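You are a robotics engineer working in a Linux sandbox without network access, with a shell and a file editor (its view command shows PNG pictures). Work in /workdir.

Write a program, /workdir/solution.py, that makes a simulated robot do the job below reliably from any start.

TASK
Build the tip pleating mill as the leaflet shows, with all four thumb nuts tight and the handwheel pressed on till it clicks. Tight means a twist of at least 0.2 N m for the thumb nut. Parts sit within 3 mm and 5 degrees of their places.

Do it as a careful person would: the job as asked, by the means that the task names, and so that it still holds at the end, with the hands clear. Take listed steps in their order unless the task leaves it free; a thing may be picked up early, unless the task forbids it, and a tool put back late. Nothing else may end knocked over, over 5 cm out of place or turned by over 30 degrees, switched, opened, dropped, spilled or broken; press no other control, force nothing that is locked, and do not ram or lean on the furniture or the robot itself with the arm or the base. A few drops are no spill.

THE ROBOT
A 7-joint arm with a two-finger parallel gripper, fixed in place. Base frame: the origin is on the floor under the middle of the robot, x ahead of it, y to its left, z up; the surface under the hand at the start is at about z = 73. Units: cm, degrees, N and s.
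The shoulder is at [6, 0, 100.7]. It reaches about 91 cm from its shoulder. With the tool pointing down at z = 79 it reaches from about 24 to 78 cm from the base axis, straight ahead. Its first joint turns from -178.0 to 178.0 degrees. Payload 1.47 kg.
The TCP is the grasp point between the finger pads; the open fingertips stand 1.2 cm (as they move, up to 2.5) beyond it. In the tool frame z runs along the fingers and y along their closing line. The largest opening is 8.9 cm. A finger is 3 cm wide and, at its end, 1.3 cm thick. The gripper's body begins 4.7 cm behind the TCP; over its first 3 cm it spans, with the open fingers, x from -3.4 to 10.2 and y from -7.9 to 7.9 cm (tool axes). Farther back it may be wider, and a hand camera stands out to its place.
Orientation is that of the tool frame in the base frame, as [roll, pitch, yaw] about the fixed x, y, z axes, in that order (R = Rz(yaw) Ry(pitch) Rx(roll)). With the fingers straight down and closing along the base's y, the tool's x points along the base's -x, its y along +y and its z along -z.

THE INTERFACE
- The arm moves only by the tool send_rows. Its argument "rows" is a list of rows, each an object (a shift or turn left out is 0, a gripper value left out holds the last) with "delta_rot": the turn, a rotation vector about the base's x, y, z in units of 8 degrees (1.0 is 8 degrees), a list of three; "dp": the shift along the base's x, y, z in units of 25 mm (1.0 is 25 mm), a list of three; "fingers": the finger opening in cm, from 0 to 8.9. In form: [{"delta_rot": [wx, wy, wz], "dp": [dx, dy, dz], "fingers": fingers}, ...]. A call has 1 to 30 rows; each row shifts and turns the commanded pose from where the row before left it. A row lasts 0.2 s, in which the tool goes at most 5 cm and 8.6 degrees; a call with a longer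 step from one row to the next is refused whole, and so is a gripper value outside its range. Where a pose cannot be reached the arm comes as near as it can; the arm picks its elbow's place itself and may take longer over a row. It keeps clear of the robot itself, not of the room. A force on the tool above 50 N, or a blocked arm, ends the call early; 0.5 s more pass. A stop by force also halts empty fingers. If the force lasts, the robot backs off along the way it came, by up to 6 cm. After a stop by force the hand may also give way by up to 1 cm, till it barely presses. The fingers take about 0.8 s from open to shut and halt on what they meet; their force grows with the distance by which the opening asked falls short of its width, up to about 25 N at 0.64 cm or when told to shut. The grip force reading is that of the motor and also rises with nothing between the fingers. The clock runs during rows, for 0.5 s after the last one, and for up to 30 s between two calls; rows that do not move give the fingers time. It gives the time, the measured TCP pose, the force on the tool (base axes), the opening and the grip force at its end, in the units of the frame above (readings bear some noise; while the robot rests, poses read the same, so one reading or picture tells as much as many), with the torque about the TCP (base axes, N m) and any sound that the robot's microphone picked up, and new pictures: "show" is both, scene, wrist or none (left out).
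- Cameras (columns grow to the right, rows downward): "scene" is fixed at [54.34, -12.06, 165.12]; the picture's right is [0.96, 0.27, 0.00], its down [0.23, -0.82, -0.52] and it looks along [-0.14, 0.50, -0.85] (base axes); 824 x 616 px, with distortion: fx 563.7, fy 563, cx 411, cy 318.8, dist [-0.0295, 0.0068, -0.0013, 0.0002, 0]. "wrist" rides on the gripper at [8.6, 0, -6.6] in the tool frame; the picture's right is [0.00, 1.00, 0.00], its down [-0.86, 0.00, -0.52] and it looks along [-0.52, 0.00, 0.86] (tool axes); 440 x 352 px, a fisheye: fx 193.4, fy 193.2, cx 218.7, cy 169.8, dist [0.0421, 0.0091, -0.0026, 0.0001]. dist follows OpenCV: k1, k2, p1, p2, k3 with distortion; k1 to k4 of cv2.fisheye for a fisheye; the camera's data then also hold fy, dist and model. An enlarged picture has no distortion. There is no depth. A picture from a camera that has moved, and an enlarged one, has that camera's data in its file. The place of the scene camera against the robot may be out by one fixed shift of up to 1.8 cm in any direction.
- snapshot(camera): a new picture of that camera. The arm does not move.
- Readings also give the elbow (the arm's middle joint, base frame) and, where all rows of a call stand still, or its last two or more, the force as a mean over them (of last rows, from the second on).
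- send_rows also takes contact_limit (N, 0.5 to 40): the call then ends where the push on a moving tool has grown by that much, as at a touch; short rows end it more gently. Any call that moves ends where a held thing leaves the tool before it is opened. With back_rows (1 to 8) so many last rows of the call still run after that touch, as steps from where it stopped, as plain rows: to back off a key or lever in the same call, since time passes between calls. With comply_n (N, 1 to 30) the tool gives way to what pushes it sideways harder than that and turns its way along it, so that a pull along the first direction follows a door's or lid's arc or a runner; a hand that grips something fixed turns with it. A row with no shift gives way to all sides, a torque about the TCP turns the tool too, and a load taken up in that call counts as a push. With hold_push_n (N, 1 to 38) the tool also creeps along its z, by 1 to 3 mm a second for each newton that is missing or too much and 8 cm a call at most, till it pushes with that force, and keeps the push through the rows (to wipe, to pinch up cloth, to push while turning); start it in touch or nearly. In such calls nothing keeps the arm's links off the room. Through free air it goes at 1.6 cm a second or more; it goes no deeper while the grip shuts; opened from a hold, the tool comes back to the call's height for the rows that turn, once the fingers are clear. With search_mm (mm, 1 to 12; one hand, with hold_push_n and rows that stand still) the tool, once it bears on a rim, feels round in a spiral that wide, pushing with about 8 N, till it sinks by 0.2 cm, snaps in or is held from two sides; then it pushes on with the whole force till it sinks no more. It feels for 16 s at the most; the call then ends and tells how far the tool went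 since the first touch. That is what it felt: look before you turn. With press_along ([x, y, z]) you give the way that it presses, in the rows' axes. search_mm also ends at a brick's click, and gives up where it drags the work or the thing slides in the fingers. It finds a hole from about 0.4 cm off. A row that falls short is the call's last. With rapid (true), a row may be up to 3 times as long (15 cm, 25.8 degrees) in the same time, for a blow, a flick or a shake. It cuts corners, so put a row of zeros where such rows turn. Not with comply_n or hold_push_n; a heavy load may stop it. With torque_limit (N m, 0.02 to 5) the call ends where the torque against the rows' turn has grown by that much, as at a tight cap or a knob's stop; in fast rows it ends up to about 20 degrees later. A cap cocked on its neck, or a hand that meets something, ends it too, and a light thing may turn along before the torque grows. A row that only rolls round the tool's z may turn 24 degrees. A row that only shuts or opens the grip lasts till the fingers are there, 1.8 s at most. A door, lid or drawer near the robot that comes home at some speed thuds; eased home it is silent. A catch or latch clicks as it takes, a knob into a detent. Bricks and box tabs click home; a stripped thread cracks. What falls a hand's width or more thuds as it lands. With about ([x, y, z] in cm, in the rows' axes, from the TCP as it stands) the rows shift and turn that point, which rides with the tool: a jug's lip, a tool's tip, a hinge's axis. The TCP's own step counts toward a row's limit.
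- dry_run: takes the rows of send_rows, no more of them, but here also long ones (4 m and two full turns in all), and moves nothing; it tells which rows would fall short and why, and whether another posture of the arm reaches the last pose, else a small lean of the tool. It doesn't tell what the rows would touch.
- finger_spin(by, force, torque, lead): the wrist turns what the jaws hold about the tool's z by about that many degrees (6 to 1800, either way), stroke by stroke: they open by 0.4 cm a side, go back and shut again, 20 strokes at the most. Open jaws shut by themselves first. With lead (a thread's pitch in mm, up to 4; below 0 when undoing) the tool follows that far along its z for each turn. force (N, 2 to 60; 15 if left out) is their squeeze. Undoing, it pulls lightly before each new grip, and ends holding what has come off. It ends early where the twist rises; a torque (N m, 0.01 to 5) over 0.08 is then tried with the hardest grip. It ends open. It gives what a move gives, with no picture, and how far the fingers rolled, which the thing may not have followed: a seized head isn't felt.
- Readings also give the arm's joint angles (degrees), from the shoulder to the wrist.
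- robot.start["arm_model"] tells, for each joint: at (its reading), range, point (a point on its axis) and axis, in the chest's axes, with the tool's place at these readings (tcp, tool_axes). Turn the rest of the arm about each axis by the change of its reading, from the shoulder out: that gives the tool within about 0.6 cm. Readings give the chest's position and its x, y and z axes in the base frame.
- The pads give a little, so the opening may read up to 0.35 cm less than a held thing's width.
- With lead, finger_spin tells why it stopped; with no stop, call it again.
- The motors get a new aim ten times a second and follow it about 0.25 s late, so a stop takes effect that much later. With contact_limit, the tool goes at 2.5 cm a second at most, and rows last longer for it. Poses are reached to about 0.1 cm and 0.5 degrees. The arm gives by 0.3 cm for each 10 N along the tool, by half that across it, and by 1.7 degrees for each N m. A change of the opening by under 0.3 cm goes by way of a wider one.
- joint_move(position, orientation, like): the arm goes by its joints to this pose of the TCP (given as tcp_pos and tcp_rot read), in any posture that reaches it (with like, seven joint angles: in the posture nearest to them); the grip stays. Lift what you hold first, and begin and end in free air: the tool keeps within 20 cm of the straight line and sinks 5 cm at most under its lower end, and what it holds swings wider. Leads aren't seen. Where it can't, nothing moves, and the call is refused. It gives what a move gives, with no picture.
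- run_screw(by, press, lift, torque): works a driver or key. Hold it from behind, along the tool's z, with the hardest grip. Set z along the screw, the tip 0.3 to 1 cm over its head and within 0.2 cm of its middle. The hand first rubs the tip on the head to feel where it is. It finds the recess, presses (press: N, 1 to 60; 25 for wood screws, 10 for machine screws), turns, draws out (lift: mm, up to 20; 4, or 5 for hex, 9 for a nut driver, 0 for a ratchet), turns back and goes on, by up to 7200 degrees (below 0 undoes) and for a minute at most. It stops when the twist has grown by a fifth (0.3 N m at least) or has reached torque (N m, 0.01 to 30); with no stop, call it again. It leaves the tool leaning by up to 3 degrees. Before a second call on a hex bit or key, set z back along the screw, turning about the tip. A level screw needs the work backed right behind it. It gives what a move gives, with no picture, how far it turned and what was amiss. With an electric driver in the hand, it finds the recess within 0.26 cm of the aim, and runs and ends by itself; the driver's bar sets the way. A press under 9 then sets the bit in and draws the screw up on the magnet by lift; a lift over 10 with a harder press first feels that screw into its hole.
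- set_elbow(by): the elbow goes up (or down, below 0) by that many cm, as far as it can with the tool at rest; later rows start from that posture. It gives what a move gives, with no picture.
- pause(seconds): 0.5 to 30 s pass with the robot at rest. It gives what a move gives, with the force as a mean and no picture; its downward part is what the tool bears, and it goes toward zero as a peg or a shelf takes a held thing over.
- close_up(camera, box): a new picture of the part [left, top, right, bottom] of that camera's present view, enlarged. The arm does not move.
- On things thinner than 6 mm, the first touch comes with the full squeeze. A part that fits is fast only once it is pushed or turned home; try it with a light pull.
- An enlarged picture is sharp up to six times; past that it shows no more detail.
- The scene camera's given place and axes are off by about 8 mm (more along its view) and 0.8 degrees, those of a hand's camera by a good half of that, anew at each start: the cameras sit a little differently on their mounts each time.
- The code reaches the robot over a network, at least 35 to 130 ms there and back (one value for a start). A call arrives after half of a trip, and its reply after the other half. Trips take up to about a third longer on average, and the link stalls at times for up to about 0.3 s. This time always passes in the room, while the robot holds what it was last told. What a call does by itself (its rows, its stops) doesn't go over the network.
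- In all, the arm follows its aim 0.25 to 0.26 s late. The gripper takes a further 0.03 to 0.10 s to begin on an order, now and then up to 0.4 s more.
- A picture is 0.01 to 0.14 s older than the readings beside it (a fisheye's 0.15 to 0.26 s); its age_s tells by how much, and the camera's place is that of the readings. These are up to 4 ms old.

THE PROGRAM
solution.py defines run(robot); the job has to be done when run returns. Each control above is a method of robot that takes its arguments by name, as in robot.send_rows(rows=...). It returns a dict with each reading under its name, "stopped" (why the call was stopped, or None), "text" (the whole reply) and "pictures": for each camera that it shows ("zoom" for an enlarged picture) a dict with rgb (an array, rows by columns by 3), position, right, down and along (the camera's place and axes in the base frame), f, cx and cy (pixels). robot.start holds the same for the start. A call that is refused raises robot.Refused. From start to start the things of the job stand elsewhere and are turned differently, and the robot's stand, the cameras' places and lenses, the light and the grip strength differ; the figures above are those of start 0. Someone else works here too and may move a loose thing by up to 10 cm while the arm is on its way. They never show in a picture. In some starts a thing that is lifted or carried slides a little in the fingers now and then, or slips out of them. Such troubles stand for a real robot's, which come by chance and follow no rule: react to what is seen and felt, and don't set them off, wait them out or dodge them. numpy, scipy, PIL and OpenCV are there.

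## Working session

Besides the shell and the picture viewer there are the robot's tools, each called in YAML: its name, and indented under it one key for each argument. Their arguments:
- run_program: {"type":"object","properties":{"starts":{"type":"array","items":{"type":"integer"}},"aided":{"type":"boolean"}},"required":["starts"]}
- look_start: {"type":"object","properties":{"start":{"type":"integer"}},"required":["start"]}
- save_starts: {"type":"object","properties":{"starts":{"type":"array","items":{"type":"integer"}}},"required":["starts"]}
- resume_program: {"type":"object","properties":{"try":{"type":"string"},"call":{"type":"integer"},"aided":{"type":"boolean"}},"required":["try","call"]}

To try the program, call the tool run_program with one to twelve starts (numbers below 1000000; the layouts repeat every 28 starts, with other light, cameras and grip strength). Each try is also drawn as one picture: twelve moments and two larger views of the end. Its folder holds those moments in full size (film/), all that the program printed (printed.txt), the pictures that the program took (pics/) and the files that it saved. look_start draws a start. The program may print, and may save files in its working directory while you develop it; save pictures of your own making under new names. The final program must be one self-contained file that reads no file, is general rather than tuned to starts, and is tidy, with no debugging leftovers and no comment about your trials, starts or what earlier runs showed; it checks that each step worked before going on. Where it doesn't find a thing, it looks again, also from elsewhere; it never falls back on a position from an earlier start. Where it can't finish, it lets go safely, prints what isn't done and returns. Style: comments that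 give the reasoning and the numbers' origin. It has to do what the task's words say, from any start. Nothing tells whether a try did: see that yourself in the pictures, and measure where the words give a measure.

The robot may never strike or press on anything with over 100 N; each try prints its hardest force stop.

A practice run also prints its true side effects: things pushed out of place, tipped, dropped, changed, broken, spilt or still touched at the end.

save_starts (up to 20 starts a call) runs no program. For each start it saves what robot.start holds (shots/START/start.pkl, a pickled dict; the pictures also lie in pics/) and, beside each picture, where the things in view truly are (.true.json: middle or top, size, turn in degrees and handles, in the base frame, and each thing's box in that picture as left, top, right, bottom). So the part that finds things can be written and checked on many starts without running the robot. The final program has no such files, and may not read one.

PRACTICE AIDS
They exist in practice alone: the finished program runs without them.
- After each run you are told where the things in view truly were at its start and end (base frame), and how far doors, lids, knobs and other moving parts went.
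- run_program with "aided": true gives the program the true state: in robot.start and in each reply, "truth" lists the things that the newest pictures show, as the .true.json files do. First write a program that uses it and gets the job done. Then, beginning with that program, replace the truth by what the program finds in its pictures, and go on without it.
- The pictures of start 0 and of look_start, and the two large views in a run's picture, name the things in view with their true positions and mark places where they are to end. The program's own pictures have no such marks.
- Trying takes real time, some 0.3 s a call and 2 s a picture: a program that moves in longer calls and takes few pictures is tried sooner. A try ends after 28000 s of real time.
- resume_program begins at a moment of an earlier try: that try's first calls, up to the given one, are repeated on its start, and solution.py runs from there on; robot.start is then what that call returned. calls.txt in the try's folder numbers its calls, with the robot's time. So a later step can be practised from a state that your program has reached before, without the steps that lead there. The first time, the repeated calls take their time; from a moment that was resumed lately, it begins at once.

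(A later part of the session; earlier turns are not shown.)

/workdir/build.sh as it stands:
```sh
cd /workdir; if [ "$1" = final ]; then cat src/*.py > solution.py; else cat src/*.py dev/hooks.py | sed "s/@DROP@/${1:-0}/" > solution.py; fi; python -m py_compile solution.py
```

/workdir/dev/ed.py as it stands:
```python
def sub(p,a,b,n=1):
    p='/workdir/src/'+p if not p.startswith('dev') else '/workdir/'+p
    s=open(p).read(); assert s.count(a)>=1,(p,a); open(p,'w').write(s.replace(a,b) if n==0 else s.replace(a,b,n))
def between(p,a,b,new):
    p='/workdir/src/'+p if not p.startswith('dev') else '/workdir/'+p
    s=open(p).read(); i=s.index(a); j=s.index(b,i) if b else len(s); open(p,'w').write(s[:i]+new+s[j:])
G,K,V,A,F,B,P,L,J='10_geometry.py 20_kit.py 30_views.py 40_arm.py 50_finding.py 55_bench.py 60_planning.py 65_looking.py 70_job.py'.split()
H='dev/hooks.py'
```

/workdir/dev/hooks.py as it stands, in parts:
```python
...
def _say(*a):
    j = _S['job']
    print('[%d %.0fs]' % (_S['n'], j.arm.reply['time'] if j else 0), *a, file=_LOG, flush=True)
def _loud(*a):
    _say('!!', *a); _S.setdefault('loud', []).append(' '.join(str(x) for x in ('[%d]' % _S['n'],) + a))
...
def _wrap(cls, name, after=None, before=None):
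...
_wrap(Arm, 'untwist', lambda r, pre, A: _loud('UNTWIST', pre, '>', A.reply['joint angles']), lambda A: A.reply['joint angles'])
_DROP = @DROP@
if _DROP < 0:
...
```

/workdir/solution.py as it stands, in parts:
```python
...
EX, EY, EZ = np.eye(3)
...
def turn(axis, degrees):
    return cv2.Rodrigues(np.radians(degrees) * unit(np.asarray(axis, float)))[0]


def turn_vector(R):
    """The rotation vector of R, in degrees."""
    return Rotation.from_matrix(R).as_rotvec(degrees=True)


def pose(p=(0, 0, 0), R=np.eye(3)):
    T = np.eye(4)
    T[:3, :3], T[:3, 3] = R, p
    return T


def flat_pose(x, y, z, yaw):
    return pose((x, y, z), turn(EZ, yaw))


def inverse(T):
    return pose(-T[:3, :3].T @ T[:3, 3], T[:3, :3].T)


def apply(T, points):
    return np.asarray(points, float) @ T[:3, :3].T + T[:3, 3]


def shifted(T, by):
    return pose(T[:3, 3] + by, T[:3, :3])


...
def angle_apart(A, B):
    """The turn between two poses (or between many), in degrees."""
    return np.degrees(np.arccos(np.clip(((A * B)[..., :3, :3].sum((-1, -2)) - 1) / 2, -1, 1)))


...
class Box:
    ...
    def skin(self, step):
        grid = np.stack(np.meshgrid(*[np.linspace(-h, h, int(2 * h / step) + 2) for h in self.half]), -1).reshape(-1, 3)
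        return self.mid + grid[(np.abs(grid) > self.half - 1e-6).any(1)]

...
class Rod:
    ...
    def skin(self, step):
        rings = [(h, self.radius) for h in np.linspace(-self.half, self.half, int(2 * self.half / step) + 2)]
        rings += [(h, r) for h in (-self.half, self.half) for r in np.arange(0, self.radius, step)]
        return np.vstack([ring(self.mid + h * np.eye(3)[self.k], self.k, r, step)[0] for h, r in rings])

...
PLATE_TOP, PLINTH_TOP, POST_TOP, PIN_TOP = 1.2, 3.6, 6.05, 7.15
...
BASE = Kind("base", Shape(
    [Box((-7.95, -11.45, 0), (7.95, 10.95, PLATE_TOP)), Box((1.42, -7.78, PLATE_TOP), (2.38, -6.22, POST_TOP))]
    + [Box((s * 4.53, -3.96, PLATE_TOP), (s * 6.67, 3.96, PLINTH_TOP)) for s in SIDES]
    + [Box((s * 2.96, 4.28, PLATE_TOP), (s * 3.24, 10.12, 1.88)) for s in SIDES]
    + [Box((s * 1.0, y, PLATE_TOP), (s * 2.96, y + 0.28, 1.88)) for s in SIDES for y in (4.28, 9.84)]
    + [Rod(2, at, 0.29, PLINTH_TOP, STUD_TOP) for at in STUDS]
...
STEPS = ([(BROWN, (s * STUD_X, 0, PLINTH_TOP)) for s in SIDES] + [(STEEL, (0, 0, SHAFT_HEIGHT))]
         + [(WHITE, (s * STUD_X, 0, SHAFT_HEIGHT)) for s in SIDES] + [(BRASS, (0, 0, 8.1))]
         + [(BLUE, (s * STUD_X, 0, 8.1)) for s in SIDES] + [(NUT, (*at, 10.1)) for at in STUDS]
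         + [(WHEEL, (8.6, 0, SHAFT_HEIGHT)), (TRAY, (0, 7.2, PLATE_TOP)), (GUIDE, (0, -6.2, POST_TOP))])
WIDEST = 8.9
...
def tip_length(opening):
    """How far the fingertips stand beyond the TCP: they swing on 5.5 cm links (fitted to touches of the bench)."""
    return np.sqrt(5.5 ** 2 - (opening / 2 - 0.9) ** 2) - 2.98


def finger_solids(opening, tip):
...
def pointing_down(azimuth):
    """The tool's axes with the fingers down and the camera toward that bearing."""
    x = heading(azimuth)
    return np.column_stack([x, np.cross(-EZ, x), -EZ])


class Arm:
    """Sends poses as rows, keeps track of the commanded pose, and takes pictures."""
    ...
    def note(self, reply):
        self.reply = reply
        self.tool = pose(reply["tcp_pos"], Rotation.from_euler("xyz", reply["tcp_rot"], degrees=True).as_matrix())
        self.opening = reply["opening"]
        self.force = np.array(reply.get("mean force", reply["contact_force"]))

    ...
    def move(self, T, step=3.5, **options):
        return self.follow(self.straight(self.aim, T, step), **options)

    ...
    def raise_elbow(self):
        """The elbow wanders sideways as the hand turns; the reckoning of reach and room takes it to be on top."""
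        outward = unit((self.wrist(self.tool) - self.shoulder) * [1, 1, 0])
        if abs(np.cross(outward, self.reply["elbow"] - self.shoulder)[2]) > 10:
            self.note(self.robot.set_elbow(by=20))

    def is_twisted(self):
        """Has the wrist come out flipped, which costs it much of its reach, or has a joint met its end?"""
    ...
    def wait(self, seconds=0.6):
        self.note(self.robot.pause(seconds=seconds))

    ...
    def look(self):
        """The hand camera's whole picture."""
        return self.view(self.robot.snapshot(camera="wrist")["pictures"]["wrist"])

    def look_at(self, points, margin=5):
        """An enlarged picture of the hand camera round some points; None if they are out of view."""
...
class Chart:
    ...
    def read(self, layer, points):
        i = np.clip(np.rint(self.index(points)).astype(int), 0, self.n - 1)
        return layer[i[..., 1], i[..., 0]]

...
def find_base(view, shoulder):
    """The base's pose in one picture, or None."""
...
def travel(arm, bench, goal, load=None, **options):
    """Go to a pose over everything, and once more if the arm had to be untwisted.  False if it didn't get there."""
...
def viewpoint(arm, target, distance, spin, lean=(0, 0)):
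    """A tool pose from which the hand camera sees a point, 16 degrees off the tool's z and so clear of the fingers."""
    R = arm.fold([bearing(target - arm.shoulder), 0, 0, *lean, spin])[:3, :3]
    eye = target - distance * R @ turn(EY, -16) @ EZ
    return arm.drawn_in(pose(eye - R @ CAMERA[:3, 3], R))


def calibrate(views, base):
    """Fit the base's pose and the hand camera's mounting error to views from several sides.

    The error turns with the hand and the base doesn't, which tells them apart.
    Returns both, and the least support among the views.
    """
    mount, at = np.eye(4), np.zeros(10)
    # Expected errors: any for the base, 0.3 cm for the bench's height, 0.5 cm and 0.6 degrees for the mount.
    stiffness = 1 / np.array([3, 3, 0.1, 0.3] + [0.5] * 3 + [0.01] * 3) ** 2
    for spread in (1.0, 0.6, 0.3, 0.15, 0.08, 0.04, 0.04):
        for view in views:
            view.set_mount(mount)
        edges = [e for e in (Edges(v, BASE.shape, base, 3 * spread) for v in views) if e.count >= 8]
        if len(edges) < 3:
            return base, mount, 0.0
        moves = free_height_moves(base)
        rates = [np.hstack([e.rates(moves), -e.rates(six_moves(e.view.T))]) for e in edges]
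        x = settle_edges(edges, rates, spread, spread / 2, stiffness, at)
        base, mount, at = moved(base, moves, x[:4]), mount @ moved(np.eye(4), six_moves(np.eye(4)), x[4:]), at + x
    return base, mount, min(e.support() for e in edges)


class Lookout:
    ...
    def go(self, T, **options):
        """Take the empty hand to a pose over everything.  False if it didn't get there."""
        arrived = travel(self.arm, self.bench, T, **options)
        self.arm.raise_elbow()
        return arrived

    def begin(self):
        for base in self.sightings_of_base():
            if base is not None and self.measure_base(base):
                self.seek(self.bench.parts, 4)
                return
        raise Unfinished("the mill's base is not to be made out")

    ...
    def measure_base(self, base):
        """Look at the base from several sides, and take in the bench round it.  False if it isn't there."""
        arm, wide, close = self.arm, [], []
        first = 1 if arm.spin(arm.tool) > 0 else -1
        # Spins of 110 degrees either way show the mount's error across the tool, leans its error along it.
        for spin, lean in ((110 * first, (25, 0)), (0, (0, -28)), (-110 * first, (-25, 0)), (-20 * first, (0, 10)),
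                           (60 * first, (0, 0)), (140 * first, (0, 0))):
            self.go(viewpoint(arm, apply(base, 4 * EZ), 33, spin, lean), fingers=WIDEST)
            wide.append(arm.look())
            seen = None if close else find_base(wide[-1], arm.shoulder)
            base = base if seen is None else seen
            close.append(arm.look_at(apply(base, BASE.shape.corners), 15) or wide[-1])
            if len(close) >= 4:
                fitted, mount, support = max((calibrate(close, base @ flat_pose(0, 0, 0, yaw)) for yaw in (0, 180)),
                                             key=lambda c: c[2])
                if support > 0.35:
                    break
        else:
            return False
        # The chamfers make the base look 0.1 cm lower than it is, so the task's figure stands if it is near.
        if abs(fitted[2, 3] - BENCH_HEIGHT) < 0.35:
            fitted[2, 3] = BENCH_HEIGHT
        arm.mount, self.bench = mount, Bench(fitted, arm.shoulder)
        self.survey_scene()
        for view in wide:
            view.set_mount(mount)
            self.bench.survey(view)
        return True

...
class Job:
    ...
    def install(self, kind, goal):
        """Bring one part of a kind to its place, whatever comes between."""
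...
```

```bash
cd /workdir && cat > /tmp/e.py <<'EOF'
exec(open('/workdir/dev/ed.py').read())
sub(A,'''            self.note(self.robot.set_elbow(by=20))
''','''            self.note(self.robot.set_elbow(by=20))
            self.wait()     # the tool sways meanwhile, and a picture is up to 0.26 s older than its readings
''')
sub(L,'''    return base, mount, min(e.support() for e in edges)
''','''    supports = [e.support() for e in edges]
    if len(edges) > 4 and min(supports) < 0.85 * np.median(supports):
        # A view that disagrees with the others would turn the base by degrees; it is left out.
        return calibrate([e.view for e, support in zip(edges, supports) if support > min(supports)], base)
    return base, mount, min(supports)
''')
between(L,'        # Spins of 110 degrees either way','        # The chamfers make','''        # Spins either way show the mount's error across the tool, and leans its error along it.  The slanting
        # views (the second, fifth and sixth) tell a roll of the camera from a turn of the base.
        for spin, aside, inward in ((110, 25, 0), (90, -20, 0), (0, 0, -28), (-110, -25, 0), (-90, 20, 0), (-20, 0, 10)):
            self.go(viewpoint(arm, apply(base, 4 * EZ), 33, first * spin, (first * aside, inward)), fingers=WIDEST)
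            wide.append(arm.look())
            seen = None if close else find_base(wide[-1], arm.shoulder)
            base = base if seen is None else seen
            close.append(arm.look_at(apply(base, BASE.shape.corners), 15) or wide[-1])
        fitted, mount, support = max((calibrate(close, base @ flat_pose(0, 0, 0, yaw)) for yaw in (0, 180)),
                                     key=lambda c: c[2])
        if support < 0.35:      # the base gives 0.5 to 0.6, and 0.3 if taken the wrong way round
            return False
''')
sub(H,"_DROP = @DROP@","""_wrap(Arm, 'is_at', lambda r, _, A, T, *a: r or _loud('NOT AT', A.tool[:3, 3] - T[:3, 3], turn_vector(A.tool[:3, :3] @ T[:3, :3].T), A.reply['joint angles'], A.reply['elbow']))
_DROP = @DROP@""")
EOF
python /tmp/e.py && sh build.sh && cat >> solution.py <<'EOF'
_wrap(Arm,'track',None,lambda A,w,t:_say('   track',t,A.tool[:3,3]-w[:3,3],turn_vector(A.tool[:3,:3]@w[:3,:3].T),A.reply['joint angles'],A.reply['stopped'] and A.reply['stopped'][:18]))
_wrap(Arm,'view',lambda v,_,A,p:_say('   view-aim',v.tool[:3,3]-A.aim[:3,3],angle_apart(v.tool,A.aim).round(2)))
STEPS_ALL=STEPS
def _r(self):
    self.lookout.begin(); self.bench=self.lookout.bench
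    for kind,at in STEPS[:2]: self.install(kind,self.bench.base@pose(at)); self.steps_done+=1
Job.run=_r
EOF
```

```text
(no output)
```

run_program:
  starts: [196]

```text
start 196: the program ran to its end; ended at 160 s after 62 calls; force stops 0; side effects: none; picture: runs/034_start196/film.png
truly, at the start (base frame, cm): brown bearing block middle [49.5, 57.5, 73.7], turned 106.0 degrees; brown bearing block middle [56.1, 51.3, 73.7], turned -105.0 degrees; white bearing block middle [25.1, 51.5, 74.5], turned 160.0 degrees; white bearing block middle [27.3, 72.7, 74.5], turned 93.0 degrees; blue bearing block middle [36.6, 72.5, 74.0], turned 137.0 degrees; blue bearing block middle [34.2, 47.0, 74.0], turned 177.0 degrees; steel roller middle [63.2, 33.9, 75.3], turned 42.0 degrees; brass roller middle [66.6, 39.1, 75.3], turned 42.0 degrees; feed guide middle [62.6, 16.7, 74.0], turned 91.0 degrees; catch tray middle [40.2, 61.5, 74.5], turned -168.0 degrees; handwheel middle [74.3, 29.4, 76.3], turned -138.0 degrees; thumb nut middle [63.2, 5.7, 73.7], turned -123.0 degrees; thumb nut middle [46.6, 19.7, 73.7], turned 138.0 degrees; thumb nut middle [33.2, 30.6, 73.7], turned -10.0 degrees; thumb nut middle [49.7, 28.1, 73.7], turned 35.0 degrees
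truly, at the end (base frame, cm): brown bearing block middle [39.9, 43.6, 77.3], turned -45.0 degrees; brown bearing block middle [47.8, 35.6, 77.3], turned -45.0 degrees; white bearing block middle [25.1, 51.5, 74.5], turned 160.0 degrees; white bearing block middle [27.3, 72.7, 74.5], turned 93.0 degrees; blue bearing block middle [36.6, 72.5, 74.0], turned 137.0 degrees; blue bearing block middle [34.2, 47.0, 74.0], turned 177.0 degrees; steel roller middle [63.2, 33.9, 75.3], turned 42.0 degrees; brass roller middle [66.6, 39.1, 75.3], turned 42.0 degrees; feed guide middle [62.6, 16.7, 74.0], turned 91.0 degrees; catch tray middle [40.2, 61.5, 74.5], turned -168.0 degrees; handwheel middle [74.3, 29.4, 76.3], turned -138.0 degrees; thumb nut middle [63.2, 5.7, 73.7], turned -123.0 degrees; thumb nut middle [46.6, 19.7, 73.7], turned 138.0 degrees; thumb nut middle [33.2, 30.6, 73.7], turned -10.0 degrees; thumb nut middle [49.7, 28.1, 73.7], turned 35.0 degrees

steps 2 calls 62 real 274 cpu 38
```

```bash
cd /workdir && sed -n '18,200p' runs/034_start196/log.txt | cut -c1-190 | grep -v "send_rows" | head -60; cat > /tmp/x.py <<'EOF'
import numpy as np
np.set_printoptions(precision=2,suppress=True)
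def run(robot):
    s=robot.start; print(s['tcp_pos'],s['tcp_rot'],s['joint angles'],s['elbow'])
    r=robot.send_rows(rows=[{}]*3); print(r['tcp_pos'],r['tcp_rot'],r['joint angles'])
EOF
cp /tmp/x.py solution.py
```

```text
[18 30s]    view-aim [ 0.08 -0.07  0.02] 0.3
[18 30s] calib base [43.82 39.59 72.93] -45.41 mount [-0.24 -0.09  0.6 ] [-0.43 -0.35 -0.1 ] sup 0.51
[18 30s] calib base [43.82 39.59 72.94] 134.91 mount [-0.22 -0.04  0.56] [-0.37 -0.33 -0.43] sup 0.30
[18 30s] survey scene 15 missing - 7.3s
[18 30s] plan brown block   [-8.7 16.7  0. ] direct w1.8 lean 0 spin 143 slack 1.0 cost 8.2 (0.7s)
[19 57s]    track 0.15 [ 0.06 -0.15 -0.09] [-0.14 -0.25  0.06] [48.2, 65.1, 14.1, 39.4, -13.4, 76.5, -138.5] None
[20 57s]    view-aim [ 0.07 -0.14 -0.08] 0.25
[21 57s]    view-aim [ 0.07 -0.15 -0.09] 0.26
[21 57s] examine brown block True sup 0.70 rest 0 tilt 0 moved [-0.14  0.01  0.  ] 
[21 57s] plan brown block   [-8.8 16.6  0. ] direct w1.8 lean 0 spin 143 slack 1.1 cost 7.3 (0.5s)
[22 63s]    track 0.4 [ 0.09 -0.12 -0.06] [ 0.22 -0.04  0.28] [48.5, 68.2, 11.4, 44.8, -11.3, 67.6, -139.2] None
[24 64s]    view-aim [ 0.1  -0.13 -0.02] 0.26
[24 64s] grip brown block  sup 0.69/0.69 d [-0.    0.08  0.02] rot 0.0 
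[25 67s]    track 0.4 [ 0.09 -0.05  0.03] [ 0.18 -0.03  0.22] [48.4, 66.8, 11.6, 44.1, -11.2, 69.7, -139.3] None
[25 67s] take brown block True o 1.8 J7 -139/-143 off [0.1  0.12 2.01]
[26 74s]    track 0.4 [0.08 0.1  0.02] [ 0.07 -0.21 -0.19] [64.8, 21.7, -14.6, 101.3, 6.2, 57.6, 3.6] None
[27 74s]    view-aim [ 0.04  0.06 -0.  ] 0.37
[27 74s] hold brown block  sup 0.79/0.79 d [ 0.01 -0.   -0.01] rot -0.0 
[28 76s]    track 0.4 [ 0.04  0.1  -0.01] [-0.   -0.14 -0.19] [64.6, 22.6, -14.3, 102.3, 6.4, 55.8, 3.4] None
[29 83s]    track 0.4 [ 0.05 -0.    0.48] [-0.28  0.14 -0.19] [62.8, 30.0, -12.0, 105.6, 8.4, 45.5, 2.0] stopped in row 30:
[31 85s]    track 0.4 [0.03 0.03 0.47] [ 0.28 -0.    0.41] [62.6, 29.8, -11.7, 106.2, 8.6, 44.6, 1.3] None
[31 85s] push brown block True short 0.22 F [-1.7 -1.4  4.5]
[33 89s]    track 0.15 [-0.04 -0.04 -0.1 ] [ 0.3  -0.07  0.23] [62.8, 23.3, -12.2, 104.0, 6.3, 53.0, 2.9] None
[34 89s]    view-aim [-0.01 -0.02 -0.07] 0.25
[34 89s] confirm brown block True 1 sup 0.72 [ 0.04  0.02 -0.05] 
[34 89s] plan brown block   [ 0.3 16.9  0. ] aside[-34.  -5.   0.] w7.6 lean 15 spin -147 slack 6.5 cost 10.3 (1.2s)
[35 97s]    track 0.15 [-0.13 -0.13 -0.16] [-0.17  0.15  0.23] [62.9, 48.8, -28.6, 78.7, 39.0, 49.2, 126.3] None
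[36 97s]    view-aim [-0.05 -0.17 -0.13] 0.23
[37 97s]    view-aim [-0.04 -0.17 -0.11] 0.22
[37 97s] examine brown block True sup 0.72 rest 0 tilt 0 moved [0.01 0.09 0.  ] 
[37 97s] plan brown block   [ 0.2 17.   0. ] aside[-34.  -5.   0.] w7.6 lean 15 spin -147 slack 6.4 cost 9.6 (1.2s)
[38 103s]    track 0.4 [-0.19 -0.16 -0.14] [-0.26  0.17  0.11] [61.8, 58.8, -27.2, 72.5, 43.1, 45.8, 125.5] None
[40 105s]    view-aim [-0.05 -0.13 -0.03] 0.23
[40 105s] grip brown block  sup 0.62/0.61 d [-0.04  0.08 -0.  ] rot -0.0 
[41 108s]    track 0.4 [-0.08 -0.07  0.02] [-0.24  0.04  0.06] [62.2, 56.6, -28.0, 72.9, 42.0, 47.5, 126.3] None
[41 108s] take brown block True o 7.59 J7 126/147 off [ 0.33 -0.12  1.94]
[42 113s]    track 0.4 [-0.04 -0.12 -0.11] [-0.02 -0.22  0.27] [85.3, 39.1, -11.1, 96.3, 30.7, 45.0, 84.7] None
[43 113s]    view-aim [ 0.05 -0.04 -0.04] 0.1
[43 113s] hold brown block  sup 0.74/0.74 d [-0.02  0.    0.02] rot -0.0 
[44 117s]    track 0.4 [0.08 0.13 0.47] [-0.1  -0.17  0.2 ] [84.5, 42.2, -10.1, 95.2, 31.5, 43.1, 83.8] stopped in row 12:
[46 120s]    track 0.15 [-0.03 -0.07  0.01] [ 0.22 -0.01 -0.15] [84.0, 34.2, -12.0, 96.5, 28.2, 49.5, 85.6] None
[46 120s] plan brown block   [-34.3  -4.7   0. ] direct w1.8 lean 0 spin -20 slack 10.9 cost 3.8 (0.5s)
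[47 125s]    track 0.4 [-0.04 -0.05  0.14] [ 0.05  0.09 -0.2 ] [82.6, 35.9, -3.0, 89.1, 2.2, 55.1, 18.9] None
[48 125s]    view-aim [-0.06 -0.03  0.06] 0.33
[49 125s]    view-aim [-0.07 -0.02  0.06] 0.34
[49 125s] examine brown block True sup 0.66 rest 0 tilt 0 moved [-0.04 -0.02  0.  ] 
[49 125s] plan brown block   [-34.3  -4.7   0. ] direct w1.8 lean 0 spin -20 slack 10.9 cost 3.3 (0.4s)
[50 130s]    track 0.4 [-0.11  0.06 -0.03] [-0.04  0.14 -0.06] [82.1, 42.7, -2.2, 90.4, 2.1, 47.0, 19.1] None
[52 132s]    view-aim [0.   0.08 0.02] 0.2
[52 132s] grip brown block  sup 0.63/0.63 d [-0.02  0.07  0.01] rot -0.0 
[53 134s]    track 0.4 [ 0.   -0.07  0.  ] [-0.03  0.11  0.06] [82.0, 40.5, -2.1, 90.6, 1.9, 49.0, 19.1] None
[53 134s] take brown block True o 1.8 J7 19/20 off [0.06 0.02 1.99]
[54 139s]    track 0.15 [ 0.02 -0.1  -0.1 ] [0.14 0.14 0.11] [54.1, 19.5, -15.4, 104.8, 6.3, 56.6, -8.6] None
[55 139s]    view-aim [ 0.03 -0.08 -0.08] 0.2
[55 139s] hold brown block  sup 0.74/0.74 d [ 0.01  0.   -0.01] rot 0.0 
[56 141s]    track 0.4 [-0.02 -0.02 -0.02] [0.14 0.14 0.11] [53.9, 20.4, -15.1, 105.4, 6.5, 55.1, -8.7] None
[57 148s]    track 0.4 [ 0.05 -0.02  0.26] [0.14 0.14 0.11] [52.1, 28.2, -12.8, 109.1, 9.0, 43.6, -10.4] None
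[57 148s] push brown block True short 0.01 F [-0.6  0.5  2.3]
[59 151s]    track 0.15 [-0.    0.08  0.07] [0.11 0.11 0.09] [54.6, 21.8, -15.8, 106.3, 7.5, 52.9, -9.3] None
[60 151s]    view-aim [0.01 0.07 0.07] 0.19
```

resume_program:
  try: "031_start196"
  call: 39

```text
start 196: the program ran to its end; ended at 131 s after 1 calls; force stops 0; side effects: mill lower is still touched; picture: runs/035_start196/film.png
truly, at the start (base frame, cm): brown bearing block middle [49.5, 57.5, 73.7], turned 106.0 degrees; brown bearing block middle [56.1, 51.3, 73.7], turned -105.0 degrees; white bearing block middle [25.1, 51.5, 74.5], turned 160.0 degrees; white bearing block middle [27.3, 72.7, 74.5], turned 93.0 degrees; blue bearing block middle [36.6, 72.5, 74.0], turned 137.0 degrees; blue bearing block middle [34.2, 47.0, 74.0], turned 177.0 degrees; steel roller middle [63.2, 33.9, 75.3], turned 42.0 degrees; brass roller middle [66.6, 39.1, 75.3], turned 42.0 degrees; feed guide middle [62.6, 16.7, 74.0], turned 91.0 degrees; catch tray middle [40.2, 61.5, 74.5], turned -168.0 degrees; handwheel middle [74.3, 29.4, 76.3], turned -138.0 degrees; thumb nut middle [63.2, 5.7, 73.7], turned -123.0 degrees; thumb nut middle [46.6, 19.7, 73.7], turned 138.0 degrees; thumb nut middle [33.2, 30.6, 73.7], turned -10.0 degrees; thumb nut middle [49.7, 28.1, 73.7], turned 35.0 degrees
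truly, at the end (base frame, cm): brown bearing block middle [51.4, 55.3, 73.7], turned 109.0 degrees; brown bearing block middle [56.1, 51.4, 73.7], turned -105.0 degrees; white bearing block middle [25.1, 51.5, 74.5], turned 160.0 degrees; white bearing block middle [27.3, 72.7, 74.5], turned 93.0 degrees; blue bearing block middle [36.6, 72.5, 74.0], turned 137.0 degrees; blue bearing block middle [34.2, 47.0, 74.0], turned 177.0 degrees; steel roller middle [63.2, 33.9, 75.3], turned 42.0 degrees; brass roller middle [66.6, 39.1, 75.3], turned 42.0 degrees; feed guide middle [62.6, 16.7, 74.0], turned 91.0 degrees; catch tray middle [40.2, 61.5, 74.5], turned -168.0 degrees; handwheel middle [74.3, 29.4, 76.3], turned -138.0 degrees; thumb nut middle [63.2, 5.7, 73.7], turned -123.0 degrees; thumb nut middle [46.6, 19.7, 73.7], turned 138.0 degrees; thumb nut middle [33.2, 30.6, 73.7], turned -10.0 degrees; thumb nut middle [49.7, 28.1, 73.7], turned 35.0 degrees; leaflet middle [69.2, 60.3, 86.3], turned -44.0 degrees
[50.74, 55.07, 77.0] [179.6, 0.1, -160.9] [35.0, 70.5, 38.5, 47.3, -37.9, 71.3, -135.4] [28.03, 19.16, 106.43]
[50.72, 55.09, 77.0] [179.5, 0.1, -160.9] [35.0, 70.5, 38.5, 47.3, -37.9, 71.2, -135.4]
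```

```bash
cd /workdir && cat > /tmp/x.py <<'EOF'

def run(robot):
    arm=Arm(robot); base=pose(turn(EZ,-45)@[3,59,73],turn(EZ,-45)); back=inverse(base)
    def at(x,y,depth,yaw): return base@pose((x,y,PLATE_TOP-depth+tip_length(3.1)),pointing_down(yaw))
    travel(arm,None,shifted(at(5,-17,0,0),15*EZ),fingers=3.1)
    for yaw in (0,20,45,90,160):
        out=[]
        for depth in (0.25,0.55,0.9):
            T=at(5,-15.6,depth,yaw); arm.move(shifted(T,2*EZ),rest=1); arm.move(T,0.3,rest=1); arm.aim=arm.tool.copy(); arm.move(T,rest=1)
            s=arm.move(at(5,-12.3,depth,yaw),0.15,contact_limit=2.0); arm.wait()
            p=apply(back,arm.tool[:3,3]); f=np.linalg.norm(arm.force[:2])
            d=turn(EZ,0)@pointing_down(yaw).T@EY
            pts=np.vstack([s_.skin(0.1) for s_ in finger_solids(arm.opening,tip_length(3.1))]); pts=pts[pts[:,2]>p[2]-PLATE_TOP]
            out.append('depth %.2f reach %.2f model %.2f F %.1f'%(PLATE_TOP-p[2]+tip_length(3.1),-11.45-p[1],(pts@d).max() if len(pts) else 0,f))
            arm.move(T,0.5)
        print(yaw,'o %.2f'%arm.opening,' | '.join(out))
    arm.move(shifted(arm.aim,15*EZ))
EOF
cat src/*.py /tmp/x.py > solution.py
```

```text
(no output)
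```

run_program:
  starts: [196]

```text
start 196: the program ran to its end; ended at 157 s after 93 calls; force stops 0; side effects: none; picture: runs/036_start196/film.png
truly, at the start (base frame, cm): brown bearing block middle [49.5, 57.5, 73.7], turned 106.0 degrees; brown bearing block middle [56.1, 51.3, 73.7], turned -105.0 degrees; white bearing block middle [25.1, 51.5, 74.5], turned 160.0 degrees; white bearing block middle [27.3, 72.7, 74.5], turned 93.0 degrees; blue bearing block middle [36.6, 72.5, 74.0], turned 137.0 degrees; blue bearing block middle [34.2, 47.0, 74.0], turned 177.0 degrees; steel roller middle [63.2, 33.9, 75.3], turned 42.0 degrees; brass roller middle [66.6, 39.1, 75.3], turned 42.0 degrees; feed guide middle [62.6, 16.7, 74.0], turned 91.0 degrees; catch tray middle [40.2, 61.5, 74.5], turned -168.0 degrees; handwheel middle [74.3, 29.4, 76.3], turned -138.0 degrees; thumb nut middle [63.2, 5.7, 73.7], turned -123.0 degrees; thumb nut middle [46.6, 19.7, 73.7], turned 138.0 degrees; thumb nut middle [33.2, 30.6, 73.7], turned -10.0 degrees; thumb nut middle [49.7, 28.1, 73.7], turned 35.0 degrees
truly, at the end (base frame, cm): brown bearing block middle [49.5, 57.5, 73.7], turned 106.0 degrees; brown bearing block middle [56.1, 51.3, 73.7], turned -105.0 degrees; white bearing block middle [25.1, 51.5, 74.5], turned 160.0 degrees; white bearing block middle [27.3, 72.7, 74.5], turned 93.0 degrees; blue bearing block middle [36.6, 72.5, 74.0], turned 137.0 degrees; blue bearing block middle [34.2, 47.0, 74.0], turned 177.0 degrees; steel roller middle [63.2, 33.9, 75.3], turned 42.0 degrees; brass roller middle [66.6, 39.1, 75.3], turned 42.0 degrees; feed guide middle [62.6, 16.7, 74.0], turned 91.0 degrees; catch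 tray middle [40.2, 61.5, 74.5], turned -168.0 degrees; handwheel middle [74.3, 29.4, 76.3], turned -138.0 degrees; thumb nut middle [63.2, 5.7, 73.7], turned -123.0 degrees; thumb nut middle [46.6, 19.7, 73.7], turned 138.0 degrees; thumb nut middle [33.2, 30.6, 73.7], turned -10.0 degrees; thumb nut middle [49.7, 28.1, 73.7], turned 35.0 degrees; roller board middle [66.8, 34.6, 73.6], turned -48.0 degrees
0 o 3.03 depth 0.19 reach 2.72 model 2.26 F 1.3 | depth 0.59 reach 2.85 model 2.26 F 0.7 | depth 0.92 reach 2.81 model 2.26 F 1.1
20 o 3.03 depth 0.19 reach 3.07 model 2.66 F 0.5 | depth 0.59 reach 3.16 model 2.66 F 0.6 | depth 0.88 reach 3.16 model 2.66 F 0.5
45 o 3.05 depth 0.17 reach 3.00 model 2.70 F 0.3 | depth 0.64 reach 3.07 model 2.70 F 0.4 | depth 1.00 reach 3.07 model 2.70 F 0.3
90 o 3.05 depth 0.19 reach 2.03 model 1.55 F 0.3 | depth 0.52 reach 2.23 model 1.55 F 0.2 | depth 0.84 reach 2.42 model 1.55 F 0.1
160 o 3.05 depth 0.13 reach 3.04 model 2.67 F 0.4 | depth 0.65 reach 3.17 model 2.67 F 0.7 | depth 0.92 reach 3.17 model 2.67 F 0.7
```

```bash
cd /workdir; ls; wc -l src/*; cat build.sh; awk 'length>120 {print FILENAME": "FNR}' src/*
```

```text
__pycache__
build.sh
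dev
pics
runs
shots
solution.py
src
src_v1
src_v2
src_v3
src_v4
src_v5
start0
   234 src/10_geometry.py
   176 src/20_kit.py
   169 src/30_views.py
   205 src/40_arm.py
   238 src/50_finding.py
   216 src/55_bench.py
   144 src/57_fallen.py
   246 src/60_planning.py
   218 src/65_looking.py
   345 src/70_job.py
  2191 total
cd /workdir; if [ "$1" = final ]; then cat src/*.py > solution.py; else cat src/*.py dev/hooks.py | sed "s/@DROP@/${1:-0}/" > solution.py; fi; python -m py_compile solution.py
src/65_looking.py: 81
```

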